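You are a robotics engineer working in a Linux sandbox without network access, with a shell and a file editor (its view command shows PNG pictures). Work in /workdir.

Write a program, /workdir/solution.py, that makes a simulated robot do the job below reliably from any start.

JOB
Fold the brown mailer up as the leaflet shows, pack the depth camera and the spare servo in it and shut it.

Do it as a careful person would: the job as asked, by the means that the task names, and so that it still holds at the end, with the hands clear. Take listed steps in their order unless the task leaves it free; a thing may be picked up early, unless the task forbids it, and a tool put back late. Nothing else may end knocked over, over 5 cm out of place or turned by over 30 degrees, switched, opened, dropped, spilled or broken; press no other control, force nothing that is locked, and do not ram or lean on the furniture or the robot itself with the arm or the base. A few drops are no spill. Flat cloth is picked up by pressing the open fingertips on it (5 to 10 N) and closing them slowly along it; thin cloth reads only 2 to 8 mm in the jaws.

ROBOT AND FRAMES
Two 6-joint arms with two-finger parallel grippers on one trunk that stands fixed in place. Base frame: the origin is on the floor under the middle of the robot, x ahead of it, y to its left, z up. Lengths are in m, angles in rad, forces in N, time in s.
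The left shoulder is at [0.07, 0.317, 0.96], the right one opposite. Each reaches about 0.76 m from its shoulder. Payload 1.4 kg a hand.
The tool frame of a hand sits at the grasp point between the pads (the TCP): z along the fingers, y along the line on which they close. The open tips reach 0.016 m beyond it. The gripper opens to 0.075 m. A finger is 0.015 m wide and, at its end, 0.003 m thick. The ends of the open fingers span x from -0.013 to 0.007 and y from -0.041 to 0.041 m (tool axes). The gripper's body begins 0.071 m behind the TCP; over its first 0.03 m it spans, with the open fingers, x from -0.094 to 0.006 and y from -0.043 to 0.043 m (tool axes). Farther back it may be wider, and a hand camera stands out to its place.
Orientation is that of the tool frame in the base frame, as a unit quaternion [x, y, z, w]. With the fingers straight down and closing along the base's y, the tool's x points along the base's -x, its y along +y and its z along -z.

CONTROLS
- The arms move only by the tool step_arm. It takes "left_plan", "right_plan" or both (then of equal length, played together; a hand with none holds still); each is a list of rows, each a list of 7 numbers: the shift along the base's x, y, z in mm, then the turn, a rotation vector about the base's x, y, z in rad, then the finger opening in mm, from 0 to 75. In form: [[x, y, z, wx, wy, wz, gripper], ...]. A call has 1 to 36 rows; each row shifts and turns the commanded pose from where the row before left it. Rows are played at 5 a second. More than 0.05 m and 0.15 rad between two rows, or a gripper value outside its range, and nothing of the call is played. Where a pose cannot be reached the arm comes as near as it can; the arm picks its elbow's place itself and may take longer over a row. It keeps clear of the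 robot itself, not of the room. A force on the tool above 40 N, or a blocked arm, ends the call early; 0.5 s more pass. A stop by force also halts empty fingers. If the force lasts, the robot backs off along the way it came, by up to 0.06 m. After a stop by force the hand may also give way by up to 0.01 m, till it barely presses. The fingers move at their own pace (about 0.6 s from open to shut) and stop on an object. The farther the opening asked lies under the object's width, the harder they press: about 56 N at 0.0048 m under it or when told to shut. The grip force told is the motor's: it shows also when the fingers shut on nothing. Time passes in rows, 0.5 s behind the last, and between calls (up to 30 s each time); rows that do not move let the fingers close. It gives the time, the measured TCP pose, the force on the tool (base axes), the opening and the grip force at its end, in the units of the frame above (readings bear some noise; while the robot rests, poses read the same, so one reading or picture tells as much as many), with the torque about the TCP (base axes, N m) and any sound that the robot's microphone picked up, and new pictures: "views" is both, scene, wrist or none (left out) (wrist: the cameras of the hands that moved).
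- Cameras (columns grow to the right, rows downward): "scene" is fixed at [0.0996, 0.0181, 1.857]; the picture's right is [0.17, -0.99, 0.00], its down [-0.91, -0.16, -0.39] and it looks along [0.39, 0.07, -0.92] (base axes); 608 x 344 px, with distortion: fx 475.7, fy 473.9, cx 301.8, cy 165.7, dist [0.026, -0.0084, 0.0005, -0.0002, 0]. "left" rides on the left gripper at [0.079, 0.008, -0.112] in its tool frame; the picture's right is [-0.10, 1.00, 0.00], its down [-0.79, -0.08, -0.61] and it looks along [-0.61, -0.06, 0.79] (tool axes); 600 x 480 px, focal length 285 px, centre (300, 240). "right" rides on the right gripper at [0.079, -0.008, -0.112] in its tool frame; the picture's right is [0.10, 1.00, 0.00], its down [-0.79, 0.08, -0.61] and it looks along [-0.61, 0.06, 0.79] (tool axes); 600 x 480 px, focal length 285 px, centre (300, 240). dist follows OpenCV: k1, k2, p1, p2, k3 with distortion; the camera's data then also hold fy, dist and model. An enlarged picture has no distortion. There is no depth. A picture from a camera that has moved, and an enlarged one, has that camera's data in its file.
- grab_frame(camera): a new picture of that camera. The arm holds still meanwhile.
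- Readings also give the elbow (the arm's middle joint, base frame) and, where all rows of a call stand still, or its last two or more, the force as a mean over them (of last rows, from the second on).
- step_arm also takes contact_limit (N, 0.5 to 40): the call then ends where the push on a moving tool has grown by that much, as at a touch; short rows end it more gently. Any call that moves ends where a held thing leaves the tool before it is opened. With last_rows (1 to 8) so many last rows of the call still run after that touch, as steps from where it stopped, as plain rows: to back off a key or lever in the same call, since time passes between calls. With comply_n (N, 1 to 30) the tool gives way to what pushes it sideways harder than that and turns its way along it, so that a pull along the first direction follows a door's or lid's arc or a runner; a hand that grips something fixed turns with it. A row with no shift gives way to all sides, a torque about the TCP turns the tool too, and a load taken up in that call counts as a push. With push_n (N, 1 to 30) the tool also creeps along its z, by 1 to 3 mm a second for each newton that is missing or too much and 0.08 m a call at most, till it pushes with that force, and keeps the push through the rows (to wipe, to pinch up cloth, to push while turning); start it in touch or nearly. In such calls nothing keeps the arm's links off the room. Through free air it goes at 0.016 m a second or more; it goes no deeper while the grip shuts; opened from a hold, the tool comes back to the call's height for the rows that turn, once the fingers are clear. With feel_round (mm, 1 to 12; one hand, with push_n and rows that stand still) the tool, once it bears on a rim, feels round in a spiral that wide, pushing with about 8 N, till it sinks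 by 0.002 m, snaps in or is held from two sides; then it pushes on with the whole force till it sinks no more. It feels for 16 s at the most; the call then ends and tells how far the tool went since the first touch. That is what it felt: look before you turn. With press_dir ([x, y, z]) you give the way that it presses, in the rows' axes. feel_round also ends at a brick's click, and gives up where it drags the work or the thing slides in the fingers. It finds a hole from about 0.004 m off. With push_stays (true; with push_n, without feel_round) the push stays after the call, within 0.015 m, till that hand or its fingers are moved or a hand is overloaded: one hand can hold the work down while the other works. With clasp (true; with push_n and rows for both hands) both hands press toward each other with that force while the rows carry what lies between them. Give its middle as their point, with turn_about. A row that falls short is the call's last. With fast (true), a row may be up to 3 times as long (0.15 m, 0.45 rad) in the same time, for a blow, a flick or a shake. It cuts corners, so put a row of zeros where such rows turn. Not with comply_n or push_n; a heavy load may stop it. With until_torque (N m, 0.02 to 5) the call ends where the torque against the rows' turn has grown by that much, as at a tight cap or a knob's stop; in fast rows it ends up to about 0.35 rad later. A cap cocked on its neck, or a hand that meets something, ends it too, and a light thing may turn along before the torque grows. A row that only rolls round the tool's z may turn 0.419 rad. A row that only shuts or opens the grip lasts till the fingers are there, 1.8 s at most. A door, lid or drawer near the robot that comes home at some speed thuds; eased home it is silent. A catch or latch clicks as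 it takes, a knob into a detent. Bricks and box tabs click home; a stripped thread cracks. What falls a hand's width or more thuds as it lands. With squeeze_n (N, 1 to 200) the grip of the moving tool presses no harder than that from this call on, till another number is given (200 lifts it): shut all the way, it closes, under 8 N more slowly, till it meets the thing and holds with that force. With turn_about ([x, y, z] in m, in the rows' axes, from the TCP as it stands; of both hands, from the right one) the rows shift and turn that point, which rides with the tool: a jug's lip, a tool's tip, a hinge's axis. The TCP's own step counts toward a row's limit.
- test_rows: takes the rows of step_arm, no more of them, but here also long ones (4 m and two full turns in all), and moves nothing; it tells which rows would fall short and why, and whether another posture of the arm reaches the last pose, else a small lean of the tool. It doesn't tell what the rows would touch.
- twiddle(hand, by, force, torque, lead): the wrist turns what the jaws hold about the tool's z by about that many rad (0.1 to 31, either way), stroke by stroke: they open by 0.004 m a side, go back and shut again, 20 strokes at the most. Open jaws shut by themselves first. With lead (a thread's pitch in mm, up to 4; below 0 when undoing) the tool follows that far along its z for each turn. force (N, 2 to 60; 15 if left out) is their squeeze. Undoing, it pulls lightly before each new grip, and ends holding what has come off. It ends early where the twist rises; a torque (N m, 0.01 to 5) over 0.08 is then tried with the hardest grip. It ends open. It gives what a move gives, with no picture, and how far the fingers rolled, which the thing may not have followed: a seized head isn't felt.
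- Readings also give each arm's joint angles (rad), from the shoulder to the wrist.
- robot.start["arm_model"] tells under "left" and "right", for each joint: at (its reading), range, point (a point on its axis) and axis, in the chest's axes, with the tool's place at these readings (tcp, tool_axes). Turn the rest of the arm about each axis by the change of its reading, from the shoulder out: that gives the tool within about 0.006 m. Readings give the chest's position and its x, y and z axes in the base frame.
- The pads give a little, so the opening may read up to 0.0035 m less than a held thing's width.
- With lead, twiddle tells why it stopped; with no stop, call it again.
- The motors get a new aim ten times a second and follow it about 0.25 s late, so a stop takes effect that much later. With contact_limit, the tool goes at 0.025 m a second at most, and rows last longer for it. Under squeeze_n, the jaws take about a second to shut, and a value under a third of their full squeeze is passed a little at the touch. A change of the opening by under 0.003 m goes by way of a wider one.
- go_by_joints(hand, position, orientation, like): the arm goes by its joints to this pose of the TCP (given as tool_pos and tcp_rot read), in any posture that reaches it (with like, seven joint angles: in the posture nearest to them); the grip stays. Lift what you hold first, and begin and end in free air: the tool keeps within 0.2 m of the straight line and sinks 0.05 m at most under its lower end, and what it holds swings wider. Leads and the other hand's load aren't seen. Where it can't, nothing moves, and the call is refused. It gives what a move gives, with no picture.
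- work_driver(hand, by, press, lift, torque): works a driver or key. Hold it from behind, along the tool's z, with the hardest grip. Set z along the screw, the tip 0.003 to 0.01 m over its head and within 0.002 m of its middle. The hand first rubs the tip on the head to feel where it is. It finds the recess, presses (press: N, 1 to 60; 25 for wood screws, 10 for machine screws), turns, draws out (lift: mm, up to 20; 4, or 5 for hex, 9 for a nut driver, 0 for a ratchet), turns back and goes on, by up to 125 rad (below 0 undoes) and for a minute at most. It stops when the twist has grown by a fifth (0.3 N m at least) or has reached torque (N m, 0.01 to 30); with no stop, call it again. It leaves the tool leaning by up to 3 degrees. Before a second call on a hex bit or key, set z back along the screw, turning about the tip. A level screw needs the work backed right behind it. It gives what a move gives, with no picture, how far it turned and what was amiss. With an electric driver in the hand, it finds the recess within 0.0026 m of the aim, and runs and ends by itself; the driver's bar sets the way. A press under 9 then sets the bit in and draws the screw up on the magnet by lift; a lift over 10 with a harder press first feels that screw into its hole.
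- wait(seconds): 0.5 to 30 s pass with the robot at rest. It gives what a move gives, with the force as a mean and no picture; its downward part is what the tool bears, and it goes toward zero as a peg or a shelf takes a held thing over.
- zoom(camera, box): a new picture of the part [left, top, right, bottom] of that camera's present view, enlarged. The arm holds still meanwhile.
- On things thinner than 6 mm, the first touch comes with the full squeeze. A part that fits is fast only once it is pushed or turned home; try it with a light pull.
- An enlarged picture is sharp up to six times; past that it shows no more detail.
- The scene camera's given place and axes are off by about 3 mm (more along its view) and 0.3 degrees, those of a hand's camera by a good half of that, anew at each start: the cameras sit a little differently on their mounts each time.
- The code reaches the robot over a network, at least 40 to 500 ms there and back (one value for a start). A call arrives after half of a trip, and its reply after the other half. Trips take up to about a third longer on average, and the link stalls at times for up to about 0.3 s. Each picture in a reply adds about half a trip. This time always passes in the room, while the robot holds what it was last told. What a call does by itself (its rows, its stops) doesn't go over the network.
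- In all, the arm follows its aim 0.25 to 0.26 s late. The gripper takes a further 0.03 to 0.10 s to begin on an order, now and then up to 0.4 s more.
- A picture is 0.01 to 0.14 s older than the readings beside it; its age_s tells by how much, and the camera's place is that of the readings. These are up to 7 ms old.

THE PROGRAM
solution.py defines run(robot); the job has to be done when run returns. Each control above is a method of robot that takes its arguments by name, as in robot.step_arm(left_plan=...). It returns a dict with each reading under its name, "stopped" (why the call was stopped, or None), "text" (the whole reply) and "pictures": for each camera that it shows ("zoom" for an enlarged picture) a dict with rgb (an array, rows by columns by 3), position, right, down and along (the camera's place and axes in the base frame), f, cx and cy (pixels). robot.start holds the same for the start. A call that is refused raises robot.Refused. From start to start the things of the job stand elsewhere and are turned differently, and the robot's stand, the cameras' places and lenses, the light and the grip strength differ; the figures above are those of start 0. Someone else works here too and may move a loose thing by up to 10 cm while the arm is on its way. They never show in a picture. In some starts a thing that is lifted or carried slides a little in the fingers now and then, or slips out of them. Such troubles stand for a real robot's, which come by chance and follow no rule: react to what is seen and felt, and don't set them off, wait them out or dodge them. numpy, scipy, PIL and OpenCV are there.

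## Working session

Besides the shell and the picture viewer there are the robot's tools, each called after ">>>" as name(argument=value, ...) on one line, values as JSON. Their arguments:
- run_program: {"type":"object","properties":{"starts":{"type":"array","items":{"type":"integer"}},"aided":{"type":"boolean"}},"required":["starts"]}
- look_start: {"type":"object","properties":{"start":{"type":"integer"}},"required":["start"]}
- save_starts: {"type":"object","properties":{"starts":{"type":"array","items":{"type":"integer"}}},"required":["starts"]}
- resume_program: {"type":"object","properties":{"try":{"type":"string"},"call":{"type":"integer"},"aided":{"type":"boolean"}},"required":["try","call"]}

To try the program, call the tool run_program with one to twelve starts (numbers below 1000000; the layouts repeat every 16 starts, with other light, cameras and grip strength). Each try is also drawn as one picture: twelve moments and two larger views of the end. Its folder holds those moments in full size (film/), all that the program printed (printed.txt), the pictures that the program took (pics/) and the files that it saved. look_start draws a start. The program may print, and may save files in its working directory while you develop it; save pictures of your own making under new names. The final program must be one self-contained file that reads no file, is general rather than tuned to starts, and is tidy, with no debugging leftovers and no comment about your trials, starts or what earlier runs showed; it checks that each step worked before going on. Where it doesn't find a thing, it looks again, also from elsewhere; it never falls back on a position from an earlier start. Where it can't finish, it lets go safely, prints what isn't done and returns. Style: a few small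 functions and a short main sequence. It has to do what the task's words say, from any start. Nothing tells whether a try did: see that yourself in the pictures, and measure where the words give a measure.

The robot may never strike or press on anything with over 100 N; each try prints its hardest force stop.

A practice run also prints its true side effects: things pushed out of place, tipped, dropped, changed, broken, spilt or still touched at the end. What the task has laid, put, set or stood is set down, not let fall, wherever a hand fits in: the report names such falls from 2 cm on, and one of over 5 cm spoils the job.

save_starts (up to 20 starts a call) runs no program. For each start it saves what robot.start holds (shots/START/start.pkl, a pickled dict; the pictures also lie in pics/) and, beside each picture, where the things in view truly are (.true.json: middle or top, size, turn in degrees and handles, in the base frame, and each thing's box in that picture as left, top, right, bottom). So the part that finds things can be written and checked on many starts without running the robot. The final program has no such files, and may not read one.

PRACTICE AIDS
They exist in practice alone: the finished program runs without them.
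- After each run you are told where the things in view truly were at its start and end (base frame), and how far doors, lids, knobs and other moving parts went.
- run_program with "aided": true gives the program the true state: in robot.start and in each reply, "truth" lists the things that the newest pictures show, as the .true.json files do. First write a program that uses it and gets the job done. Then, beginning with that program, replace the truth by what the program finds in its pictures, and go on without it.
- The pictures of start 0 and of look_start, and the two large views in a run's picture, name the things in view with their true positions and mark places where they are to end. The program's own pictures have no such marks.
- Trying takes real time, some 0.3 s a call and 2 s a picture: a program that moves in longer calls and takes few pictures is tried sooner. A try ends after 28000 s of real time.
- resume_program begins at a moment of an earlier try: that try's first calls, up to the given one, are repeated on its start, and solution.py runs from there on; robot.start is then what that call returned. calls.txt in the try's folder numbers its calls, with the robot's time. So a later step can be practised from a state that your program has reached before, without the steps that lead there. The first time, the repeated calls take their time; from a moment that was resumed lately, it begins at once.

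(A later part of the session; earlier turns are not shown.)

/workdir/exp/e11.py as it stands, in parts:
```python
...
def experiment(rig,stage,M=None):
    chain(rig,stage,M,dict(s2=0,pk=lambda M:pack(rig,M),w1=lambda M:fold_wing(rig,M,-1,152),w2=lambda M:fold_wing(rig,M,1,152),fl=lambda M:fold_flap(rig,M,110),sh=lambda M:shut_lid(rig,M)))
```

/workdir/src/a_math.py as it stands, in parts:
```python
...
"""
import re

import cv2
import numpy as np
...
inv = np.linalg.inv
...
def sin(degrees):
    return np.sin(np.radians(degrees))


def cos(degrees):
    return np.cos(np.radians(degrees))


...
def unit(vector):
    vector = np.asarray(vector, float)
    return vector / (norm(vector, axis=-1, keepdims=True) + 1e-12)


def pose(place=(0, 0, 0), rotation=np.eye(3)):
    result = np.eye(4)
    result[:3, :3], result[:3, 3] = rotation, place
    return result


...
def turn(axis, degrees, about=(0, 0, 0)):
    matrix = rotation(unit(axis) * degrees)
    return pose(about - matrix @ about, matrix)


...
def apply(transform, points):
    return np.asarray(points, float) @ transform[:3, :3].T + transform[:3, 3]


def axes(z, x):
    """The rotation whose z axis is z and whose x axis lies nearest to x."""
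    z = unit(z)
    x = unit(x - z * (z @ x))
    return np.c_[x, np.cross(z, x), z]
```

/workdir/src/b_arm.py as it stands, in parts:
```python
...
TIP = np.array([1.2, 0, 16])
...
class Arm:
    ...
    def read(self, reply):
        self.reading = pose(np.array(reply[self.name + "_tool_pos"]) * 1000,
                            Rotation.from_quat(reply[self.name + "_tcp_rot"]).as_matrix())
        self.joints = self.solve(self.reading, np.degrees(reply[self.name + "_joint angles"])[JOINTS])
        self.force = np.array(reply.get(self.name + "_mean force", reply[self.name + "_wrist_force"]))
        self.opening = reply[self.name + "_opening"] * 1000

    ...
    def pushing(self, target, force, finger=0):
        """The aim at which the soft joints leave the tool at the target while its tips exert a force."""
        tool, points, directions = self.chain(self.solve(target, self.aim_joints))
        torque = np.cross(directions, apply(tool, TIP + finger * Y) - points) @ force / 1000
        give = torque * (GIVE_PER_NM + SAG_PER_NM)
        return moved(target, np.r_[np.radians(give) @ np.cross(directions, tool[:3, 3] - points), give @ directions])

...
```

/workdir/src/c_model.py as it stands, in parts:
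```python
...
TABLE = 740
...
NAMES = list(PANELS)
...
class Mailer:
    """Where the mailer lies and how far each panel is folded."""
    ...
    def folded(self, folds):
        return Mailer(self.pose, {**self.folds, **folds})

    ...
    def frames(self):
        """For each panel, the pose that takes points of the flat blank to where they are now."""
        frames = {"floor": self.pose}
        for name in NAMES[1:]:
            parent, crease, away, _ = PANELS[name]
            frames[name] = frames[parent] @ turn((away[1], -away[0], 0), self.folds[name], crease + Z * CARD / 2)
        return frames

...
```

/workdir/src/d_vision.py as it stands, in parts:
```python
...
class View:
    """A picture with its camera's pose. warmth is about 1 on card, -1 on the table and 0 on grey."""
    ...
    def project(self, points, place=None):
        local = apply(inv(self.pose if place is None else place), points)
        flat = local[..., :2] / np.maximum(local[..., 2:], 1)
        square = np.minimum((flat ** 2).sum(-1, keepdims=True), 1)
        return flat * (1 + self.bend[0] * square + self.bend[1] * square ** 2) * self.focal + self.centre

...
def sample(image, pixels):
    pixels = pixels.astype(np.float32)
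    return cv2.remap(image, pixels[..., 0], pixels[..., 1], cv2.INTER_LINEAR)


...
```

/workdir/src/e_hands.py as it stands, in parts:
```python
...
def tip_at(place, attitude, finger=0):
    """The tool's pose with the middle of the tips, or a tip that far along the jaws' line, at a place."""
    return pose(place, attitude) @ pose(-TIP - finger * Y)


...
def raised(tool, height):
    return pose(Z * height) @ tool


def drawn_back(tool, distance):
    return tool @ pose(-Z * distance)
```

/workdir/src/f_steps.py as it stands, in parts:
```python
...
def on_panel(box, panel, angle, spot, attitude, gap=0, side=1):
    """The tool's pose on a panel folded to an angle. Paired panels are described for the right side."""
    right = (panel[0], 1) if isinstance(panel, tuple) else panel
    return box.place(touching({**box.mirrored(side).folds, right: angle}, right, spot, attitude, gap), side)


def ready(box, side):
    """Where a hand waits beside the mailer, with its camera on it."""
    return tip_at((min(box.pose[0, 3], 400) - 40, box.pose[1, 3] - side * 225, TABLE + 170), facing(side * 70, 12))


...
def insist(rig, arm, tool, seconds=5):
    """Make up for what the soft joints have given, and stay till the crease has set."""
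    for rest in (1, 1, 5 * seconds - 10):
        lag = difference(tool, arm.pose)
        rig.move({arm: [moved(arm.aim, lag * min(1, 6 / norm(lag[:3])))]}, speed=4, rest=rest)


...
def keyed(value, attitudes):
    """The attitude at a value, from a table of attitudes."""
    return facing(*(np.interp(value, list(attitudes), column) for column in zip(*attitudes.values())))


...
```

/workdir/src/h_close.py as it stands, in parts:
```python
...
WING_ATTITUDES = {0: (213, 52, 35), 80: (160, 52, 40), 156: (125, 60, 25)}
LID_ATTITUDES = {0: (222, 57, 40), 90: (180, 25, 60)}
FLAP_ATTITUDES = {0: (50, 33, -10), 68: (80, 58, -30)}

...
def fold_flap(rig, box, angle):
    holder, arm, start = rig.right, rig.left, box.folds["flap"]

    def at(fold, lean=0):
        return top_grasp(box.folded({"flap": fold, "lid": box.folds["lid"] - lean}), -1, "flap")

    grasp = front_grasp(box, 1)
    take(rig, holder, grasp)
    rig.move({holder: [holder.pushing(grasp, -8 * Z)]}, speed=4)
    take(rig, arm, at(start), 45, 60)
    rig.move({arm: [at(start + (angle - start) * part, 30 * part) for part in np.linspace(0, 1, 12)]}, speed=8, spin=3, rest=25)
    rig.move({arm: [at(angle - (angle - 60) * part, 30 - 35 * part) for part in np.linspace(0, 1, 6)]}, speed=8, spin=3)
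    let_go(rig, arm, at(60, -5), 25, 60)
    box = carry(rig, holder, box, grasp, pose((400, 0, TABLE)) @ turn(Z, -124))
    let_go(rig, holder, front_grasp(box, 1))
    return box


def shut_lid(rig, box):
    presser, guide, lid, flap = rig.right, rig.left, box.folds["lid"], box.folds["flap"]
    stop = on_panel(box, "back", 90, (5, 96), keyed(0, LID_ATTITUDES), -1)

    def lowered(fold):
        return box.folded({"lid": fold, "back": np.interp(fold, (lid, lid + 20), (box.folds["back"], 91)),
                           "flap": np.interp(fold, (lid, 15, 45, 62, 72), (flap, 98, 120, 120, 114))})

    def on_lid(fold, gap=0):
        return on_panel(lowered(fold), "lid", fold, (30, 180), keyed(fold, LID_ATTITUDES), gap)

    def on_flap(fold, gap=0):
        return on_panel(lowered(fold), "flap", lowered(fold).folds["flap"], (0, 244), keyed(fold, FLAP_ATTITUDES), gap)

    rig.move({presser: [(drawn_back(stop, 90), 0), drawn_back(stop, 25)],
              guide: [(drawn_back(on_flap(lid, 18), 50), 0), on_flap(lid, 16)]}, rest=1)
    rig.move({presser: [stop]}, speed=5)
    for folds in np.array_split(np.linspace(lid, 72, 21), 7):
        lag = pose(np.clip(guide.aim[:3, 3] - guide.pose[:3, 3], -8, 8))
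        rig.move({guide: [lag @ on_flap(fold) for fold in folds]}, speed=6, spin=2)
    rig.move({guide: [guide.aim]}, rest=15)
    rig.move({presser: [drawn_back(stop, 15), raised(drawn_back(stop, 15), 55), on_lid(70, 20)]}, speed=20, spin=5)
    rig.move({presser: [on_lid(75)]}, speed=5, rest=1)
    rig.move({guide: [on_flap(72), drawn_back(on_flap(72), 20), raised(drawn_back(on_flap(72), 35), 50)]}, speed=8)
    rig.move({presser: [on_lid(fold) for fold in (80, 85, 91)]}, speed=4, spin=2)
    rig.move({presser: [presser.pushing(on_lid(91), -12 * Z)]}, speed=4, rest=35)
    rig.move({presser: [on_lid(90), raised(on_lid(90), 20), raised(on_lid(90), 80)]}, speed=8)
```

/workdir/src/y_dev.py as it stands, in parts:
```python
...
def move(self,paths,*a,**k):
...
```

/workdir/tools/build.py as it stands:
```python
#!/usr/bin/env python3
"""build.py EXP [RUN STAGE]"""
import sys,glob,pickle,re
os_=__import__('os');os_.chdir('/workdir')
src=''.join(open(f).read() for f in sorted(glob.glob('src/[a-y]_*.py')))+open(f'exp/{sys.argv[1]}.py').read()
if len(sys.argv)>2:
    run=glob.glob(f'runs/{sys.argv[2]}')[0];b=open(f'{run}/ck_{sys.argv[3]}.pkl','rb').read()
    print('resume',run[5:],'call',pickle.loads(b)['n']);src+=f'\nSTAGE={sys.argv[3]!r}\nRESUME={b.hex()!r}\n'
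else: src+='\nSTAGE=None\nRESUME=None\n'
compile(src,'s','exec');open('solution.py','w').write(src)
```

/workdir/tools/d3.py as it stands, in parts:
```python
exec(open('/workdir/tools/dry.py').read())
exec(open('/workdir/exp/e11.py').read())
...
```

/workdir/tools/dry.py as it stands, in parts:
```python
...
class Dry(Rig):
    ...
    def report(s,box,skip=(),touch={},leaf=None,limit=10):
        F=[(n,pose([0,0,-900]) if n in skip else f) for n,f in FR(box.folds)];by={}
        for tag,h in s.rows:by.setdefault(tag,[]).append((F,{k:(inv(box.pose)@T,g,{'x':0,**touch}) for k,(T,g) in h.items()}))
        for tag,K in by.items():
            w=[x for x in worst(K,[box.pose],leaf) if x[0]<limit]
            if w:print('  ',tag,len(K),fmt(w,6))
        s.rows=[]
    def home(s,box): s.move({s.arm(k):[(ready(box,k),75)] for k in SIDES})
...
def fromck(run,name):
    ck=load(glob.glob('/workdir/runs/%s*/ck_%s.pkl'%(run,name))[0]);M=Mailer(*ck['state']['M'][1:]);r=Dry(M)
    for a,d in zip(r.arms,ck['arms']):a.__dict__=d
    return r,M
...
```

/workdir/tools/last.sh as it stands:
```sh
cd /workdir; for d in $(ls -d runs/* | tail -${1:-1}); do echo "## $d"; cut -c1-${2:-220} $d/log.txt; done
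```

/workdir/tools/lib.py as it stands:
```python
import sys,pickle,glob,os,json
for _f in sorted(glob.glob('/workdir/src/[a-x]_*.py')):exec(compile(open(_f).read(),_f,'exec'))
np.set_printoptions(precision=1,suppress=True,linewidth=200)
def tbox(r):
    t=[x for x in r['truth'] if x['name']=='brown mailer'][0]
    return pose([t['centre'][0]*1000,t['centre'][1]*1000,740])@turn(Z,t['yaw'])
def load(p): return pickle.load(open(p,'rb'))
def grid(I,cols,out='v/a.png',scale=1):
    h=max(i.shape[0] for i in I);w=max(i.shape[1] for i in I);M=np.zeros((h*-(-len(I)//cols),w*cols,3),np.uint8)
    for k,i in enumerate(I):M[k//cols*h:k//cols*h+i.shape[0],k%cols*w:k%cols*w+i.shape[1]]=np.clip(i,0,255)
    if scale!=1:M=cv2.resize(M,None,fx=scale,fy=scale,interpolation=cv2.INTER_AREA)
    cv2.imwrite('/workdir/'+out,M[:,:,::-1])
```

```bash
cd /workdir && python3 - <<'EOF'
s=open('src/h_close.py').read()
a=s.index('def shut_lid')
s=s[:a]+'''def on_lid(box, fold, gap=0):
    return on_panel(box, "lid", fold, (20, 190), keyed(fold, LID_ATTITUDES), gap)


def on_flap(box, lid, fold, gap=0):
    return on_panel(box.folded({"lid": lid}), "flap", fold, (0, 245), keyed(lid + fold, FLAP_ATTITUDES), gap)


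def crease_lid(rig, box):
    """Fold the lid down with its flap outside. The other hand keeps the box from sliding."""
    presser, guide, flap = rig.right, rig.left, box.folds["flap"]
    start = box.folds["lid"] + 1.7 * (box.folds["back"] - 91)
    box = box.folded({"back": 91})
    rig.move({presser: [(drawn_back(on_lid(box, start, 18), 70), 0), on_lid(box, start, 16)],
              guide: [(drawn_back(on_flap(box, start, flap, 18), 50), 0), on_flap(box, start, flap, 16)]}, rest=1)
    folds = np.linspace(start, 45, 12)
    rig.move({presser: [on_lid(box, fold) for fold in folds],
              guide: [on_flap(box, fold, flap + np.interp(fold, (start, 15, 30, 45), (0, 25, 25, -15))) for fold in folds]},
             speed=6, spin=2)
    rig.move({guide: [ready(box, -1)]})
    rig.move({presser: [on_lid(box, fold) for fold in range(50, 81, 5)]}, speed=6, spin=2)
    insist(rig, presser, on_lid(box, 80))
    rig.move({presser: [on_lid(box, fold) for fold in range(70, 39, -10)] + [drawn_back(on_lid(box, 40, 10), 50)]}, speed=15, spin=4)


def shut_lid(rig, box):
    presser, guide, lid, flap = rig.right, rig.left, box.folds["lid"], box.folds["flap"]
    stop = on_panel(box, "back", 91, (5, 96), keyed(0, LID_ATTITUDES), 1)
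    rig.move({presser: [(drawn_back(stop, 90), 0), drawn_back(stop, 25)],
              guide: [(drawn_back(on_flap(box, lid, flap, 18), 50), 0), on_flap(box, lid, flap, 12)]}, rest=1)
    rig.move({presser: [stop]}, speed=5)
    for start, end in pairwise([(lid, flap), (48, 90), (50, 118), (62, 119), (72, 113)]):
        lag = pose(np.clip(guide.aim[:3, 3] - guide.pose[:3, 3], -8, 8))
        rig.move({guide: [lag @ on_flap(box, *folds) for folds in np.linspace(start, end, 5)[1:]]}, speed=5, spin=2, rest=1)
    rig.move({presser: [drawn_back(stop, 15), raised(drawn_back(stop, 15), 55), on_lid(box, 70, 20)]}, speed=20, spin=5)
    rig.move({presser: [on_lid(box, 76)]}, speed=5, rest=1)
    rig.move({guide: [drawn_back(on_flap(box, 72, 113), 20), raised(drawn_back(on_flap(box, 72, 113), 35), 50)]}, speed=8)
    rig.move({presser: [on_lid(box, fold) for fold in (80, 85, 91)]}, speed=4, spin=2)
    rig.move({presser: [presser.pushing(on_lid(box, 91), -12 * Z)]}, speed=4, rest=35)
    rig.move({presser: [on_lid(box, 90), raised(on_lid(box, 90), 20), raised(on_lid(box, 90), 80)]}, speed=8)
'''
s=s.replace('FLAP_ATTITUDES = {0: (50, 33, -10), 68: (80, 58, -30)}','FLAP_ATTITUDES = {60: (50, 33, -10), 185: (80, 58, -30)}')
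open('src/h_close.py','w').write(s)
s=open('src/a_math.py').read()
s=s.replace('import re\n','import re\nfrom itertools import pairwise\n')
open('src/a_math.py','w').write(s)
EOF
sed -i 's/sh=lambda/cl=lambda M:crease_lid(rig,M),sh=lambda/' exp/e11.py; python3 tools/build.py e11 048_start11 fl
```

```text
resume 048_start11 call 377
```

>>> resume_program(try="048_start11", call=377, aided=true)

```text
start 11: the program ran to its end; ended at 909 s after 31 calls; force stops 0; side effects: none; picture: runs/050_start11/film.png
truly, at the start (base frame, m): brown mailer middle [0.416, -0.017, 0.741], turned -96.0 degrees; depth camera middle [0.358, -0.314, 0.749], turned -64.0 degrees; brown mailer inside top [0.42, -0.017, 0.743], turned -96.0 degrees; spare servo middle [0.383, 0.296, 0.75], turned 124.0 degrees; brown mailer left front ear middle [0.347, 0.094, 0.741], turned to -0.0 degrees (shut 90.0, open 0.0); brown mailer left outer wall middle [0.429, 0.097, 0.741], turned to -0.0 degrees (shut 90.0, open 0.0); brown mailer front wall middle [0.335, -0.008, 0.741], turned to 0.0 degrees (shut 90.0, open 0.0); brown mailer left wall top middle [0.432, 0.13, 0.741], turned to -0.0 degrees (shut 90.0, open 0.0); brown mailer left inner wall middle [0.436, 0.163, 0.741], turned to -0.0 degrees (shut 90.0, open 0.0); brown mailer right front ear middle [0.325, -0.11, 0.741], turned to -0.0 degrees (shut 90.0, open 0.0); brown mailer left back ear middle [0.508, 0.076, 0.741], turned to 0.0 degrees (shut 90.0, open 0.0); brown mailer right outer wall middle [0.404, -0.13, 0.741], turned to -0.0 degrees (shut 90.0, open 0.0); brown mailer right wall top middle [0.4, -0.164, 0.741], turned to -0.0 degrees (shut 90.0, open 0.0); brown mailer back wall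 middle [0.498, -0.026, 0.741], turned to -0.0 degrees (shut 90.0, open 0.0); brown mailer right inner wall middle [0.397, -0.196, 0.741], turned to -0.0 degrees (shut 90.0, open 0.0); brown mailer right back ear middle [0.485, -0.127, 0.741], turned to 0.0 degrees (shut 90.0, open 0.0)
truly, at the end (base frame, m): brown mailer middle [0.335, 0.118, 0.741], turned 179.0 degrees; depth camera middle [0.327, 0.133, 0.752], turned -1.0 degrees; brown mailer inside top [0.335, 0.114, 0.743], turned 179.0 degrees; spare servo middle [0.362, 0.091, 0.753], turned 180.0 degrees; brown mailer tuck flap middle [0.335, 0.106, 0.913], turned to 55.1 degrees (shut 90.0, open 0.0); brown mailer front wall middle [0.336, 0.171, 0.772], turned to 88.1 degrees (shut 90.0, open 0.0); brown mailer right lid wing middle [0.263, 0.099, 0.849], turned to 89.9 degrees (shut 90.0, open 0.0); brown mailer right wall top middle [0.255, 0.12, 0.803], turned to 82.4 degrees (shut 90.0, open 0.0); brown mailer lid middle [0.335, 0.075, 0.852], turned to 7.0 degrees (shut 90.0, open 0.0); brown mailer left lid wing middle [0.407, 0.096, 0.849], turned to 89.4 degrees (shut 90.0, open 0.0); brown mailer left wall top middle [0.416, 0.117, 0.803], turned to 82.1 degrees (shut 90.0, open 0.0); brown mailer right inner wall middle [0.259, 0.12, 0.774], turned to 96.9 degrees (shut 90.0, open 0.0); brown mailer right outer wall middle [0.252, 0.12, 0.772], turned to 89.6 degrees (shut 90.0, open 0.0); brown mailer left inner wall middle [0.412, 0.117, 0.774], turned to 97.2 degrees (shut 90.0, open 0.0); brown mailer left outer wall middle [0.419, 0.117, 0.772], turned to 89.6 degrees (shut 90.0, open 0.0); brown mailer right back ear middle [0.255, 0.091, 0.77], turned to 89.5 degrees (shut 90.0,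 open 0.0)
truly, parts that move: brown mailer left front ear turns from 90 (shut) to 0 (open) degrees: -0 at the start, -0 to 89.4 on the way, 89.4 at the end; brown mailer left outer wall turns from 90 (shut) to 0 (open) degrees: -0 at the start, -0 to 89.6 on the way, 89.6 at the end; brown mailer front wall turns from 90 (shut) to 0 (open) degrees: 0 at the start, 0 to 88.1 on the way, 88.1 at the end; brown mailer left wall top turns from 90 (shut) to 0 (open) degrees: -0 at the start, -0 to 82.1 on the way, 82.1 at the end; brown mailer left inner wall turns from 90 (shut) to 0 (open) degrees: -0 at the start, -0 to 97.2 on the way, 97.2 at the end; brown mailer right front ear turns from 90 (shut) to 0 (open) degrees: -0 at the start, -0 to -0 on the way, -0 at the end; brown mailer left back ear turns from 90 (shut) to 0 (open) degrees: 0 at the start, 0 to 0 on the way, 0 at the end; brown mailer right outer wall turns from 90 (shut) to 0 (open) degrees: -0 at the start, -0 to 89.6 on the way, 89.6 at the end
```

```bash
cd /workdir && sh tools/last.sh 1 170
```

```text
## runs/050_start11
378 crease_l r(19 95 129) l(1 76 198) B=82 Li=97 Lo=90 Lt=82 Lw=90 RB=90 Ri=97 Ro=90 Rt=82 Rw=90 flap=62 lid=-6
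379 crease_l r(12 22 123) l(3 -33 137) d(5 -18 -9) B=91 F=88 LF=89 flap=87 lid=26
380 crease_l l(-117 -162 171) d(-4 -15 -8) flap=62 lid=12
381 crease_l r(7 47 85) d(9 -29 -13)
382 insist r(8 49 79)
383 insist r(11 50 77) lid=11
384 insist r(10 49 78)
385 crease_l r(6 110 169)
386 observe r(110 244 174) l(-82 -159 170)
389 snap
   at [354.  49.] -154 lid=10 flap=62 B=91 F=88 Lw=89 LB=90 LF=89 Lo=90 Lt=82 Li=97 Rw=90 RB=90 RF=89 Ro=90 Rt=82 Ri=97
390 == CK cl t=862
391 shut_lid r(23 68 63) l(2 2 189)
392 shut_lid r(7 55 49)
393 shut_lid l(-1 -49 103) lid=8
394 shut_lid l(-1 -39 94)
395 shut_lid l(0 -43 75)
396 shut_lid l(-1 -48 57)
397 shut_lid r(5 44 117) d(16 -52 -22) flap=56
398 shut_lid r(9 49 87) d(-1 -6 -2) flap=58 lid=7
399 shut_lid l(7 -13 128) d(1 -2 -1) flap=55 lid=8
400 shut_lid r(8 53 69) d(-1 -10 -2)
402 shut_lid r(21 69 50)
403 shut_lid r(8 51 147)
404 observe r(13 293 173) l(24 -155 171) lid=7
407 snap
   at [335. 118.] 179 lid=7 flap=55 B=91 F=88 Lw=89 LB=90 LF=89 Lo=90 Lt=82 Li=97 Rw=90 RB=90 RF=89 Ro=90 Rt=82 Ri=97
408 == CK sh t=909
end t=909
```

```bash
cd /workdir
python3 - <<'EOF'
s=open('src/h_close.py').read()
a=s.index('def on_lid(box')
s=s[:a]+'''def on_lid(box, fold, gap=0):
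    """The open hand with one fingertip on the lid and, once that is half shut, the other behind the back wall."""
    def tip(angle):
        return apply(Mailer(np.eye(4), {"back": 91, "lid": angle}).frames()["lid"], (0, 173, -4 - gap))

    line = unit(tip(max(fold, 40)) - (0, 55, 54))
    fingers = cos(35) * np.cross(X, line) - sin(35) * X
    attitude = axes(fingers, X)
    return box.pose @ tip_at(tip(fold), attitude, 36.5 * np.sign(attitude[:, 1] @ line))


def on_flap(box, lid, fold, gap=0):
    return on_panel(box.folded({"back": 91, "lid": lid}), "flap", fold, (0, np.interp(lid, (30, 72), (252, 243))),
                    keyed(lid + fold, FLAP_ATTITUDES), gap)


def shut_lid(rig, box):
    presser, guide, flap = rig.right, rig.left, box.folds["flap"]
    lid = box.folds["lid"] + 1.7 * (box.folds["back"] - 91)
    rig.move({presser: [(drawn_back(on_lid(box, lid, 18), 70), 70), on_lid(box, lid, 14)],
              guide: [(drawn_back(on_flap(box, lid, flap, 18), 50), 0), on_flap(box, lid, flap, 14)]}, rest=1)
    for start, end in pairwise([(lid, flap), (max(lid, 20), 100), (max(lid, 40), 117), (52, 119), (62, 119), (72, 113)]):
        lag = pose(np.clip(guide.aim[:3, 3] - guide.pose[:3, 3], -8, 8))
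        way = np.linspace(start, end, 6)
        rig.move({guide: [lag @ on_flap(box, *folds) for folds in way], presser: [on_lid(box, folds[0]) for folds in way]},
                 speed=5, spin=2, rest=1)
    rig.move({presser: [on_lid(box, 78)]}, speed=4, spin=2, rest=1)
    rig.move({guide: [drawn_back(on_flap(box, 72, 113), 20), raised(drawn_back(on_flap(box, 72, 113), 35), 50)]}, speed=8)
    rig.move({presser: [on_lid(box, fold) for fold in (82, 86, 91)]}, speed=4, spin=2)
    rig.move({presser: [on_lid(box, 91, -6)]}, speed=4, rest=35)
    rig.move({presser: [on_lid(box, 90), drawn_back(on_lid(box, 90), 80)]}, speed=8)
'''
s=s.replace('LID_ATTITUDES = {0: (222, 57, 40), 90: (180, 25, 60)}\n','').replace('pose((400, 0, TABLE)) @ turn(Z, -124)','pose((390, 10, TABLE)) @ turn(Z, -145)')
s=s.replace('{60: (50, 33, -10), 185: (80, 58, -30)}','{60: (80, 30, 0), 185: (88, 58, -25)}')
open('src/h_close.py','w').write(s)
EOF
sed -i 's/cl=lambda M:crease_lid(rig,M),//' exp/e11.py
cat > tools/d4.py <<'EOF'
exec(open('/workdir/tools/dry.py').read())
r,M=fromck('046','w2')
M0=M;M=fold_flap(r,M,103);r.home(M);r.report(M0,skip=NAMES,leaf=175)
M=M.folded({'flap':62,'lid':-6});shut_lid(r,M);r.report(M.folded({'back':91}),skip=['flap','lid',('wing',1),('wing',-1)],leaf=170)
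for L in 0,30,40,50,60,72,90:
    T=inv(M.pose)@on_lid(M,L);print(L,apply(T,TIP+35*Y),apply(T,TIP-35*Y),T[:3,2])
EOF
python3 tools/d4.py
```

```text
   take:30 24 Lj4@19=1 Lreach@19=5
   fold_flap:45 48 arms@23=5
   fold_flap:46 11 arms@0=5
   let_go:35 8 arms@5=9
   let_go:36 6 Rbody@3=7
   carry:54 16 arms@15=9
   carry:55 1 arms@0=9
   shut_lid:72 17 Rleaf@12=-18 Rj5@12=5
   shut_lid:77 69 Rleaf@0=-9 Rback@41=0 Lfront@67=10
   shut_lid:79 4 Lfront@0=10 Rback@0=10
0 [ -0.   55.7 121.8] [-0.  95.7 64.3] [-0.6 -0.7 -0.5]
30 [ -0.   24.8 115.9] [-0.  64.8 58.5] [-0.6 -0.7 -0.5]
40 [ -0.   15.8 110.5] [-0.  55.7 53. ] [-0.6 -0.7 -0.5]
50 [ -0.    7.9 103.7] [-0.  56.  52.9] [-0.6 -0.6 -0.6]
60 [-0.   1.4 95.7] [-0.  56.6 52.7] [-0.6 -0.5 -0.6]
72 [-0.  -4.5 84.8] [-0.  57.7 52.6] [-0.6 -0.4 -0.7]
90 [-0.  -8.7 66.6] [-0. 60. 53.] [-0.6 -0.2 -0.8]
```

```bash
cd /workdir && sed -i 's/on_lid(box, lid, 18), 70), 70)/on_lid(box, lid, 16), 45), 70)/' src/h_close.py && python3 tools/build.py e11 046_start11 w2
```

```text
resume 046_start11 call 358
```

>>> resume_program(try="046_start11", call=358, aided=true)

```text
start 11: the program ran to its end; ended at 874 s after 35 calls; force stops 0; side effects: none; picture: runs/051_start11/film.png
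truly, at the start (base frame, m): brown mailer middle [0.416, -0.017, 0.741], turned -96.0 degrees; depth camera middle [0.358, -0.314, 0.749], turned -64.0 degrees; brown mailer inside top [0.42, -0.017, 0.743], turned -96.0 degrees; spare servo middle [0.383, 0.296, 0.75], turned 124.0 degrees; brown mailer left front ear middle [0.347, 0.094, 0.741], turned to -0.0 degrees (shut 90.0, open 0.0); brown mailer left outer wall middle [0.429, 0.097, 0.741], turned to -0.0 degrees (shut 90.0, open 0.0); brown mailer front wall middle [0.335, -0.008, 0.741], turned to 0.0 degrees (shut 90.0, open 0.0); brown mailer left wall top middle [0.432, 0.13, 0.741], turned to -0.0 degrees (shut 90.0, open 0.0); brown mailer left inner wall middle [0.436, 0.163, 0.741], turned to -0.0 degrees (shut 90.0, open 0.0); brown mailer right front ear middle [0.325, -0.11, 0.741], turned to -0.0 degrees (shut 90.0, open 0.0); brown mailer left back ear middle [0.508, 0.076, 0.741], turned to 0.0 degrees (shut 90.0, open 0.0); brown mailer right outer wall middle [0.404, -0.13, 0.741], turned to -0.0 degrees (shut 90.0, open 0.0); brown mailer right wall top middle [0.4, -0.164, 0.741], turned to -0.0 degrees (shut 90.0, open 0.0); brown mailer back wall middle [0.498, -0.026, 0.741], turned to -0.0 degrees (shut 90.0, open 0.0); brown mailer right inner wall middle [0.397, -0.196, 0.741], turned to -0.0 degrees (shut 90.0, open 0.0); brown mailer right back ear middle [0.485, -0.127, 0.741], turned to 0.0 degrees (shut 90.0, open 0.0)
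truly, at the end (base frame, m): brown mailer middle [0.394, 0.013, 0.741], turned -144.0 degrees; brown mailer right wall top middle [0.328, -0.034, 0.803], turned to 82.4 degrees (shut 90.0, open 0.0); brown mailer right lid wing middle [0.335, -0.028, 0.782], turned to 90.2 degrees (shut 90.0, open 0.0); brown mailer left front ear middle [0.441, 0.084, 0.771], turned to 89.4 degrees (shut 90.0, open 0.0); brown mailer right outer wall middle [0.326, -0.036, 0.772], turned to 89.6 degrees (shut 90.0, open 0.0); brown mailer right inner wall middle [0.332, -0.031, 0.774], turned to 96.9 degrees (shut 90.0, open 0.0); brown mailer tuck flap middle [0.365, 0.053, 0.778], turned to 92.3 degrees (shut 90.0, open 0.0); brown mailer front wall middle [0.363, 0.056, 0.772], turned to 87.8 degrees (shut 90.0, open 0.0); brown mailer left wall top middle [0.459, 0.06, 0.803], turned to 82.1 degrees (shut 90.0, open 0.0); brown mailer back wall middle [0.423, -0.028, 0.772], turned to 91.3 degrees (shut 90.0, open 0.0); brown mailer left lid wing middle [0.452, 0.056, 0.782], turned to 89.6 degrees (shut 90.0, open 0.0); brown mailer left inner wall middle [0.456, 0.058, 0.774], turned to 97.2 degrees (shut 90.0, open 0.0); brown mailer left outer wall middle [0.461, 0.062, 0.772], turned to 89.6 degrees (shut 90.0, open 0.0); brown mailer lid middle [0.394, 0.013, 0.804], turned to 87.0 degrees (shut 90.0, open 0.0)
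truly, parts that move: brown mailer left front ear turns from 90 (shut) to 0 (open) degrees: -0 at the start, -0 to 89.4 on the way, 89.4 at the end; brown mailer left outer wall turns from 90 (shut) to 0 (open) degrees: -0 at the start, -0 to 89.6 on the way, 89.6 at the end; brown mailer front wall turns from 90 (shut) to 0 (open) degrees: 0 at the start, 0 to 88.4 on the way, 87.8 at the end; brown mailer left wall top turns from 90 (shut) to 0 (open) degrees: -0 at the start, -0 to 82.1 on the way, 82.1 at the end; brown mailer left inner wall turns from 90 (shut) to 0 (open) degrees: -0 at the start, -0 to 97.2 on the way, 97.2 at the end; brown mailer right front ear turns from 90 (shut) to 0 (open) degrees: -0 at the start, -0 to -0 on the way, -0 at the end; brown mailer left back ear turns from 90 (shut) to 0 (open) degrees: 0 at the start, 0 to 0 on the way, 0 at the end; brown mailer right outer wall turns from 90 (shut) to 0 (open) degrees: -0 at the start, -0 to 89.6 on the way, 89.6 at the end
```

```bash
cd /workdir && sh tools/last.sh 1 170 | tail -n +8
```

```text
366 fold_fla l(-7 45 177)g2.2 tilt3 F=88 flap=64 lid=1
367 let_go l(-7 43 175)g25.1 tilt2 lid=-4
368 let_go l(-56 14 194)g25.1 tilt2 flap=62
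369 carry r(47 -56 48)g2.5 d(-4 8 -31) tilt1
370 carry r(47 -56 44)g2.5 d(2 2 -1) tilt1
371 let_go r(47 -55 44)g30.5
372 let_go r(68 -59 86)g30.5 lid=-6
373 observe r(164 160 174) l(-97 -204 170)
376 snap
   at [392.  12.] -144 lid=-6 flap=62 B=82 F=88 Lw=90 LB=90 LF=89 Lo=90 Lt=82 Li=97 Rw=90 RB=90 RF=89 Ro=90 Rt=82 Ri=97
377 == CK fl t=832
378 shut_lid r(-1 101 85)g72.0 l(2 70 202)
379 shut_lid l(-3 -15 136) r(-1 56 93)g70.0 d(1 -2 0) B=91 flap=105 lid=17
380 shut_lid l(-0 -32 105) r(-2 38 87)g70.0 flap=113 lid=32
381 shut_lid l(-0 -39 87) r(-5 32 84)g70.0 flap=115 lid=44
382 shut_lid l(-0 -43 73) r(-4 28 80)g70.0 flap=114 lid=54
383 shut_lid l(1 -49 58) r(-4 25 75)g70.0 flap=108 lid=63
384 shut_lid r(-5 23 74)g70.0 d(-2 1 0) flap=105 lid=68
385 shut_lid l(-0 -76 131) flap=103
386 shut_lid r(-4 21 66)g70.0 flap=96 lid=82
387 shut_lid r(-5 22 64)g70.0 flap=92 lid=87
388 shut_lid r(41 39 127)g70.0
389 observe r(163 157 172)g73.9 l(-97 -205 170)
392 snap
   at [394.  13.] -144 lid=-6 flap=92 B=91 F=88 Lw=90 LB=90 LF=89 Lo=90 Lt=82 Li=97 Rw=90 RB=90 RF=89 Ro=90 Rt=82 Ri=97
393 == CK sh t=874
end t=874
```

View /workdir/runs/051_start11/film.png

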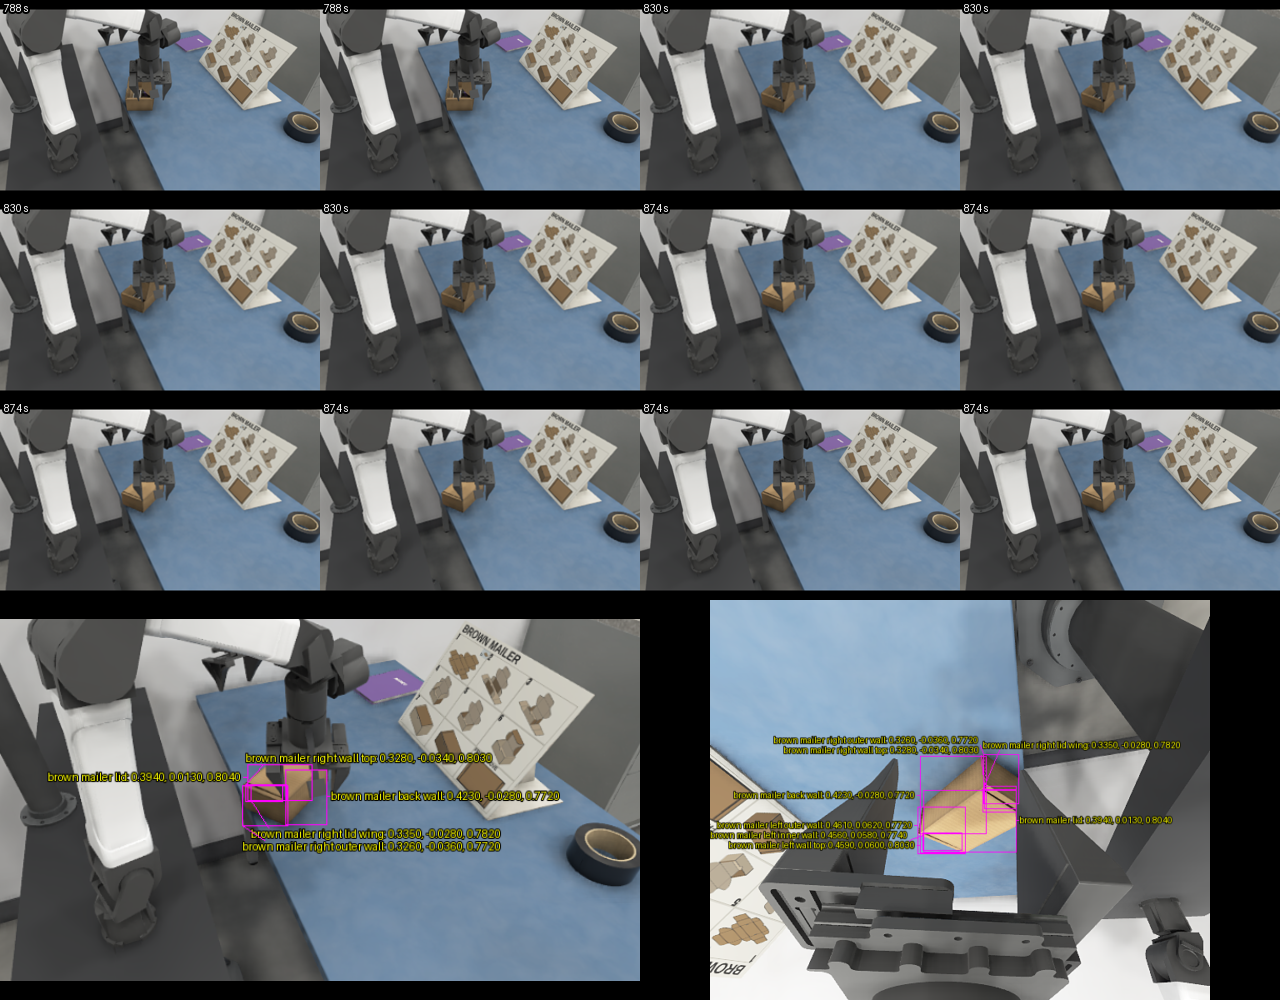

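```bash
cd /workdir; mkdir -p old/v1 && cp -r src exp old/v1/
```

```text
(no output)
```

```bash
cd /workdir && python3 - <<'EOF'
exec(open('/workdir/tools/lib.py').read())
I=[]
for run,k in(('038',3),('043',1),('046',2)):
    R=[r for r in load(glob.glob('runs/%s*/rec.pkl'%run)[0]) if 'M' in r]
    I+=[cv2.resize(R[3*k+j]['pic']['rgb'][100:340,150:450],None,fx=1.6,fy=1.6,interpolation=cv2.INTER_CUBIC) for j in(0,1)]
grid(I[0::2]+I[1::2],3)
EOF
```

```text
(no output)
```

View /workdir/v/a.png

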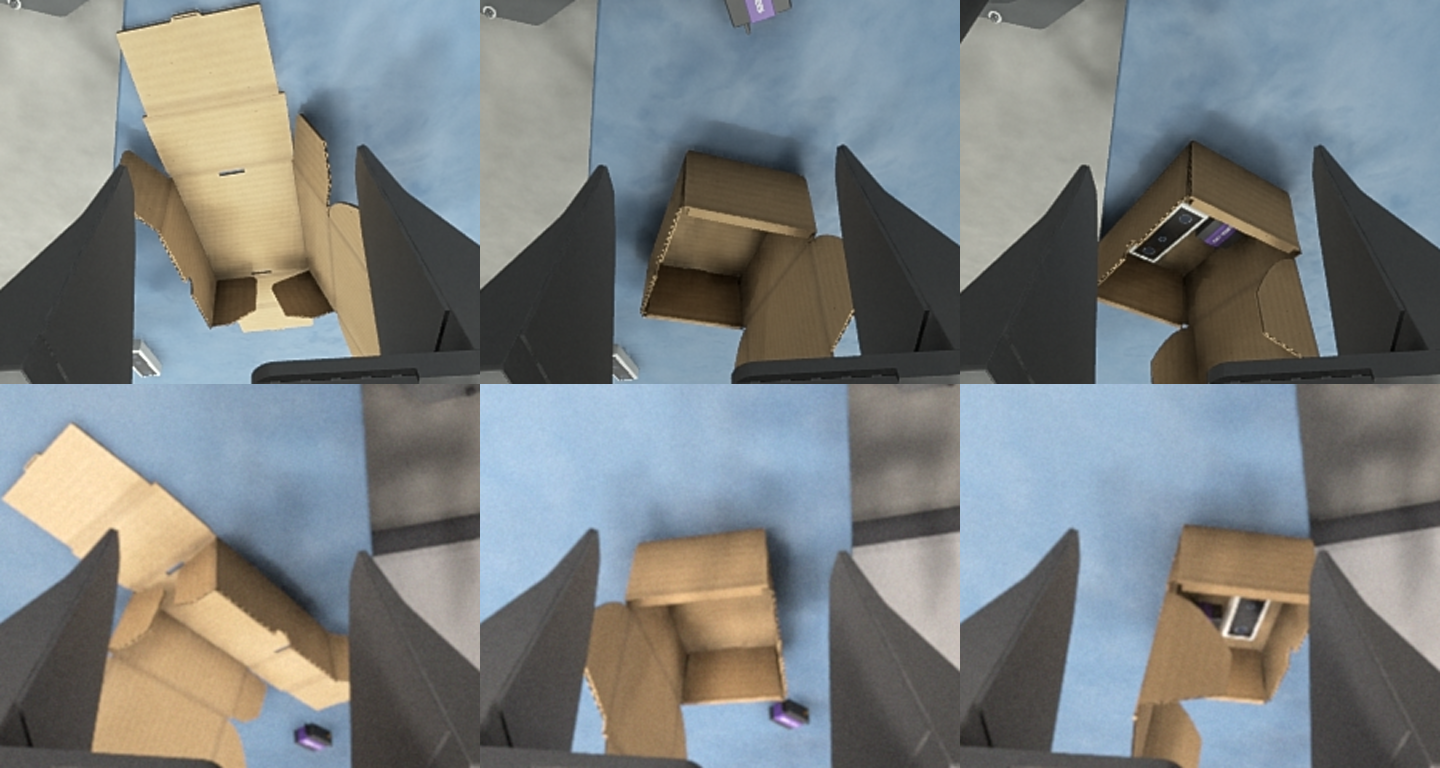

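```bash
cd /workdir && python3 - <<'EOF'
exec(open('/workdir/tools/lib.py').read())
I=[]
for s in range(16):
    S=load('shots/%d/start.pkl'%s);T={}
    for f in glob.glob('shots/%d/pics/*.true.json'%s):
        j=json.load(open(f));j=j if isinstance(j,list) else j.get('things',j)
        for t in j:T[t['name']]=t
    B=tbox({'truth':list(T.values())});v=View(S['pictures']['scene'])
    print(s,apply(B,(0,40,0))[:2].round(),T['brown mailer']['yaw'],*[(n[6:],[int(c*1000) for c in T[n]['centre'][:2]],int(T[n]['yaw'])) for n in('depth camera','spare servo') if n in T],'eye',v.pose[:3,3].round(),*[np.round(S[a+'_tool_pos'],2).tolist() for a in('left','right')])
    xs=np.arange(900,100,-4.);ys=np.arange(750,-750,-4.);P=np.stack(np.broadcast_arrays(xs[:,None],ys[None],740.),-1)
    im=sample(S['pictures']['scene']['rgb'],v.project(P)).copy();im[::25,12::25]=(255,255,0);cv2.putText(im,str(s),(2,14),0,.5,(255,0,0),2);I.append(im)
grid(I,4)
EOF
```

```text
0 [518. 252.] -170.0 ('camera', [492, -146], -164) ('servo', [487, 512], 156) eye [ 100.   18. 1857.] [0.2, 0.63, 0.95] [0.31, -0.36, 0.95]
1 [399. 107.] 5.0 ('camera', [382, -235], -89) ('servo', [397, 369], 148) eye [ 184.   40. 1753.] [0.33, 0.22, 0.95] [0.26, -0.09, 1.01]
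2 [517.   5.] -155.0 ('camera', [718, -337], -6) ('servo', [423, 268], 74) eye [ 406. -815. 1472.] [0.26, 0.1, 1.0] [0.26, -0.46, 1.0]
3 [418. 121.] 9.0 ('camera', [332, -115], -72) ('servo', [449, 442], -131) eye [ -10. -374. 1655.] [0.21, 0.51, 1.02] [0.29, -0.4, 0.95]
4 [464.   6.] -68.0 ('camera', [409, -364], -140) ('servo', [498, 174], 75) eye [  40. -335. 1667.] [0.35, 0.5, 0.95] [0.29, -0.17, 1.0]
5 [365.  42.] -72.0 ('camera', [385, -248], 157) ('servo', [373, 349], 43) eye [  63. -614. 1377.] [0.31, 0.13, 1.0] [0.27, -0.06, 1.01]
6 [438. -76.] -18.0 ('camera', [387, -394], -171) ('servo', [333, 80], 61) eye [ 133. -971. 1710.] [0.3, 0.39, 0.99] [0.32, -0.23, 1.03]
7 [413. 112.] -85.0 ('camera', [331, -229], -71) ('servo', [356, 376], 146) eye [ 124. -928. 1618.] [0.33, 0.27, 0.99] [0.33, -0.07, 0.95]
8 [446.  69.] -66.0 ('camera', [537, -262], -109) ('servo', [528, 347], -110) eye [ -115. -1620.  2097.] [0.24, 0.48, 0.98] [0.32, -0.08, 0.95]
9 [431. 103.] 102.0 ('camera', [410, -228], 41) ('servo', [405, 412], 31) eye [ 165. -614. 1421.] [0.32, 0.23, 0.95] [0.27, -0.04, 0.95]
10 [437. -14.] 53.0 ('camera', [360, -398], 92) ('servo', [380, 384], 139) eye [ 175. -636. 1576.] [0.27, 0.45, 0.98] [0.34, -0.21, 0.95]
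11 [456. -21.] -96.0 ('camera', [358, -314], -64) ('servo', [383, 296], 124) eye [ 146. -738. 1388.] [0.32, 0.1, 0.95] [0.26, -0.09, 1.0]
12 [299.  -4.] -59.0 ('camera', [250, -295], 146) ('servo', [403, 331], -124) eye [ 107. -251. 1735.] [0.31, 0.12, 0.98] [0.3, -0.15, 0.98]
13 [446.  45.] -89.0 ('camera', [596, -143], 156) ('servo', [510, 295], 0) eye [ 327. -576. 1658.] [0.3, 0.56, 0.95] [0.28, -0.44, 1.0]
14 [522. -56.] -61.0 ('camera', [500, -307], -165) ('servo', [533, 204], -19) eye [ 198. -638. 1640.] [0.28, 0.43, 0.95] [0.24, -0.49, 1.01]
15 [501. 128.] 121.0 ('camera', [486, -153], -179) ('servo', [435, 474], -7) eye [-113. -489. 1993.] [0.33, 0.3, 0.99] [0.3, -0.4, 0.95]
```

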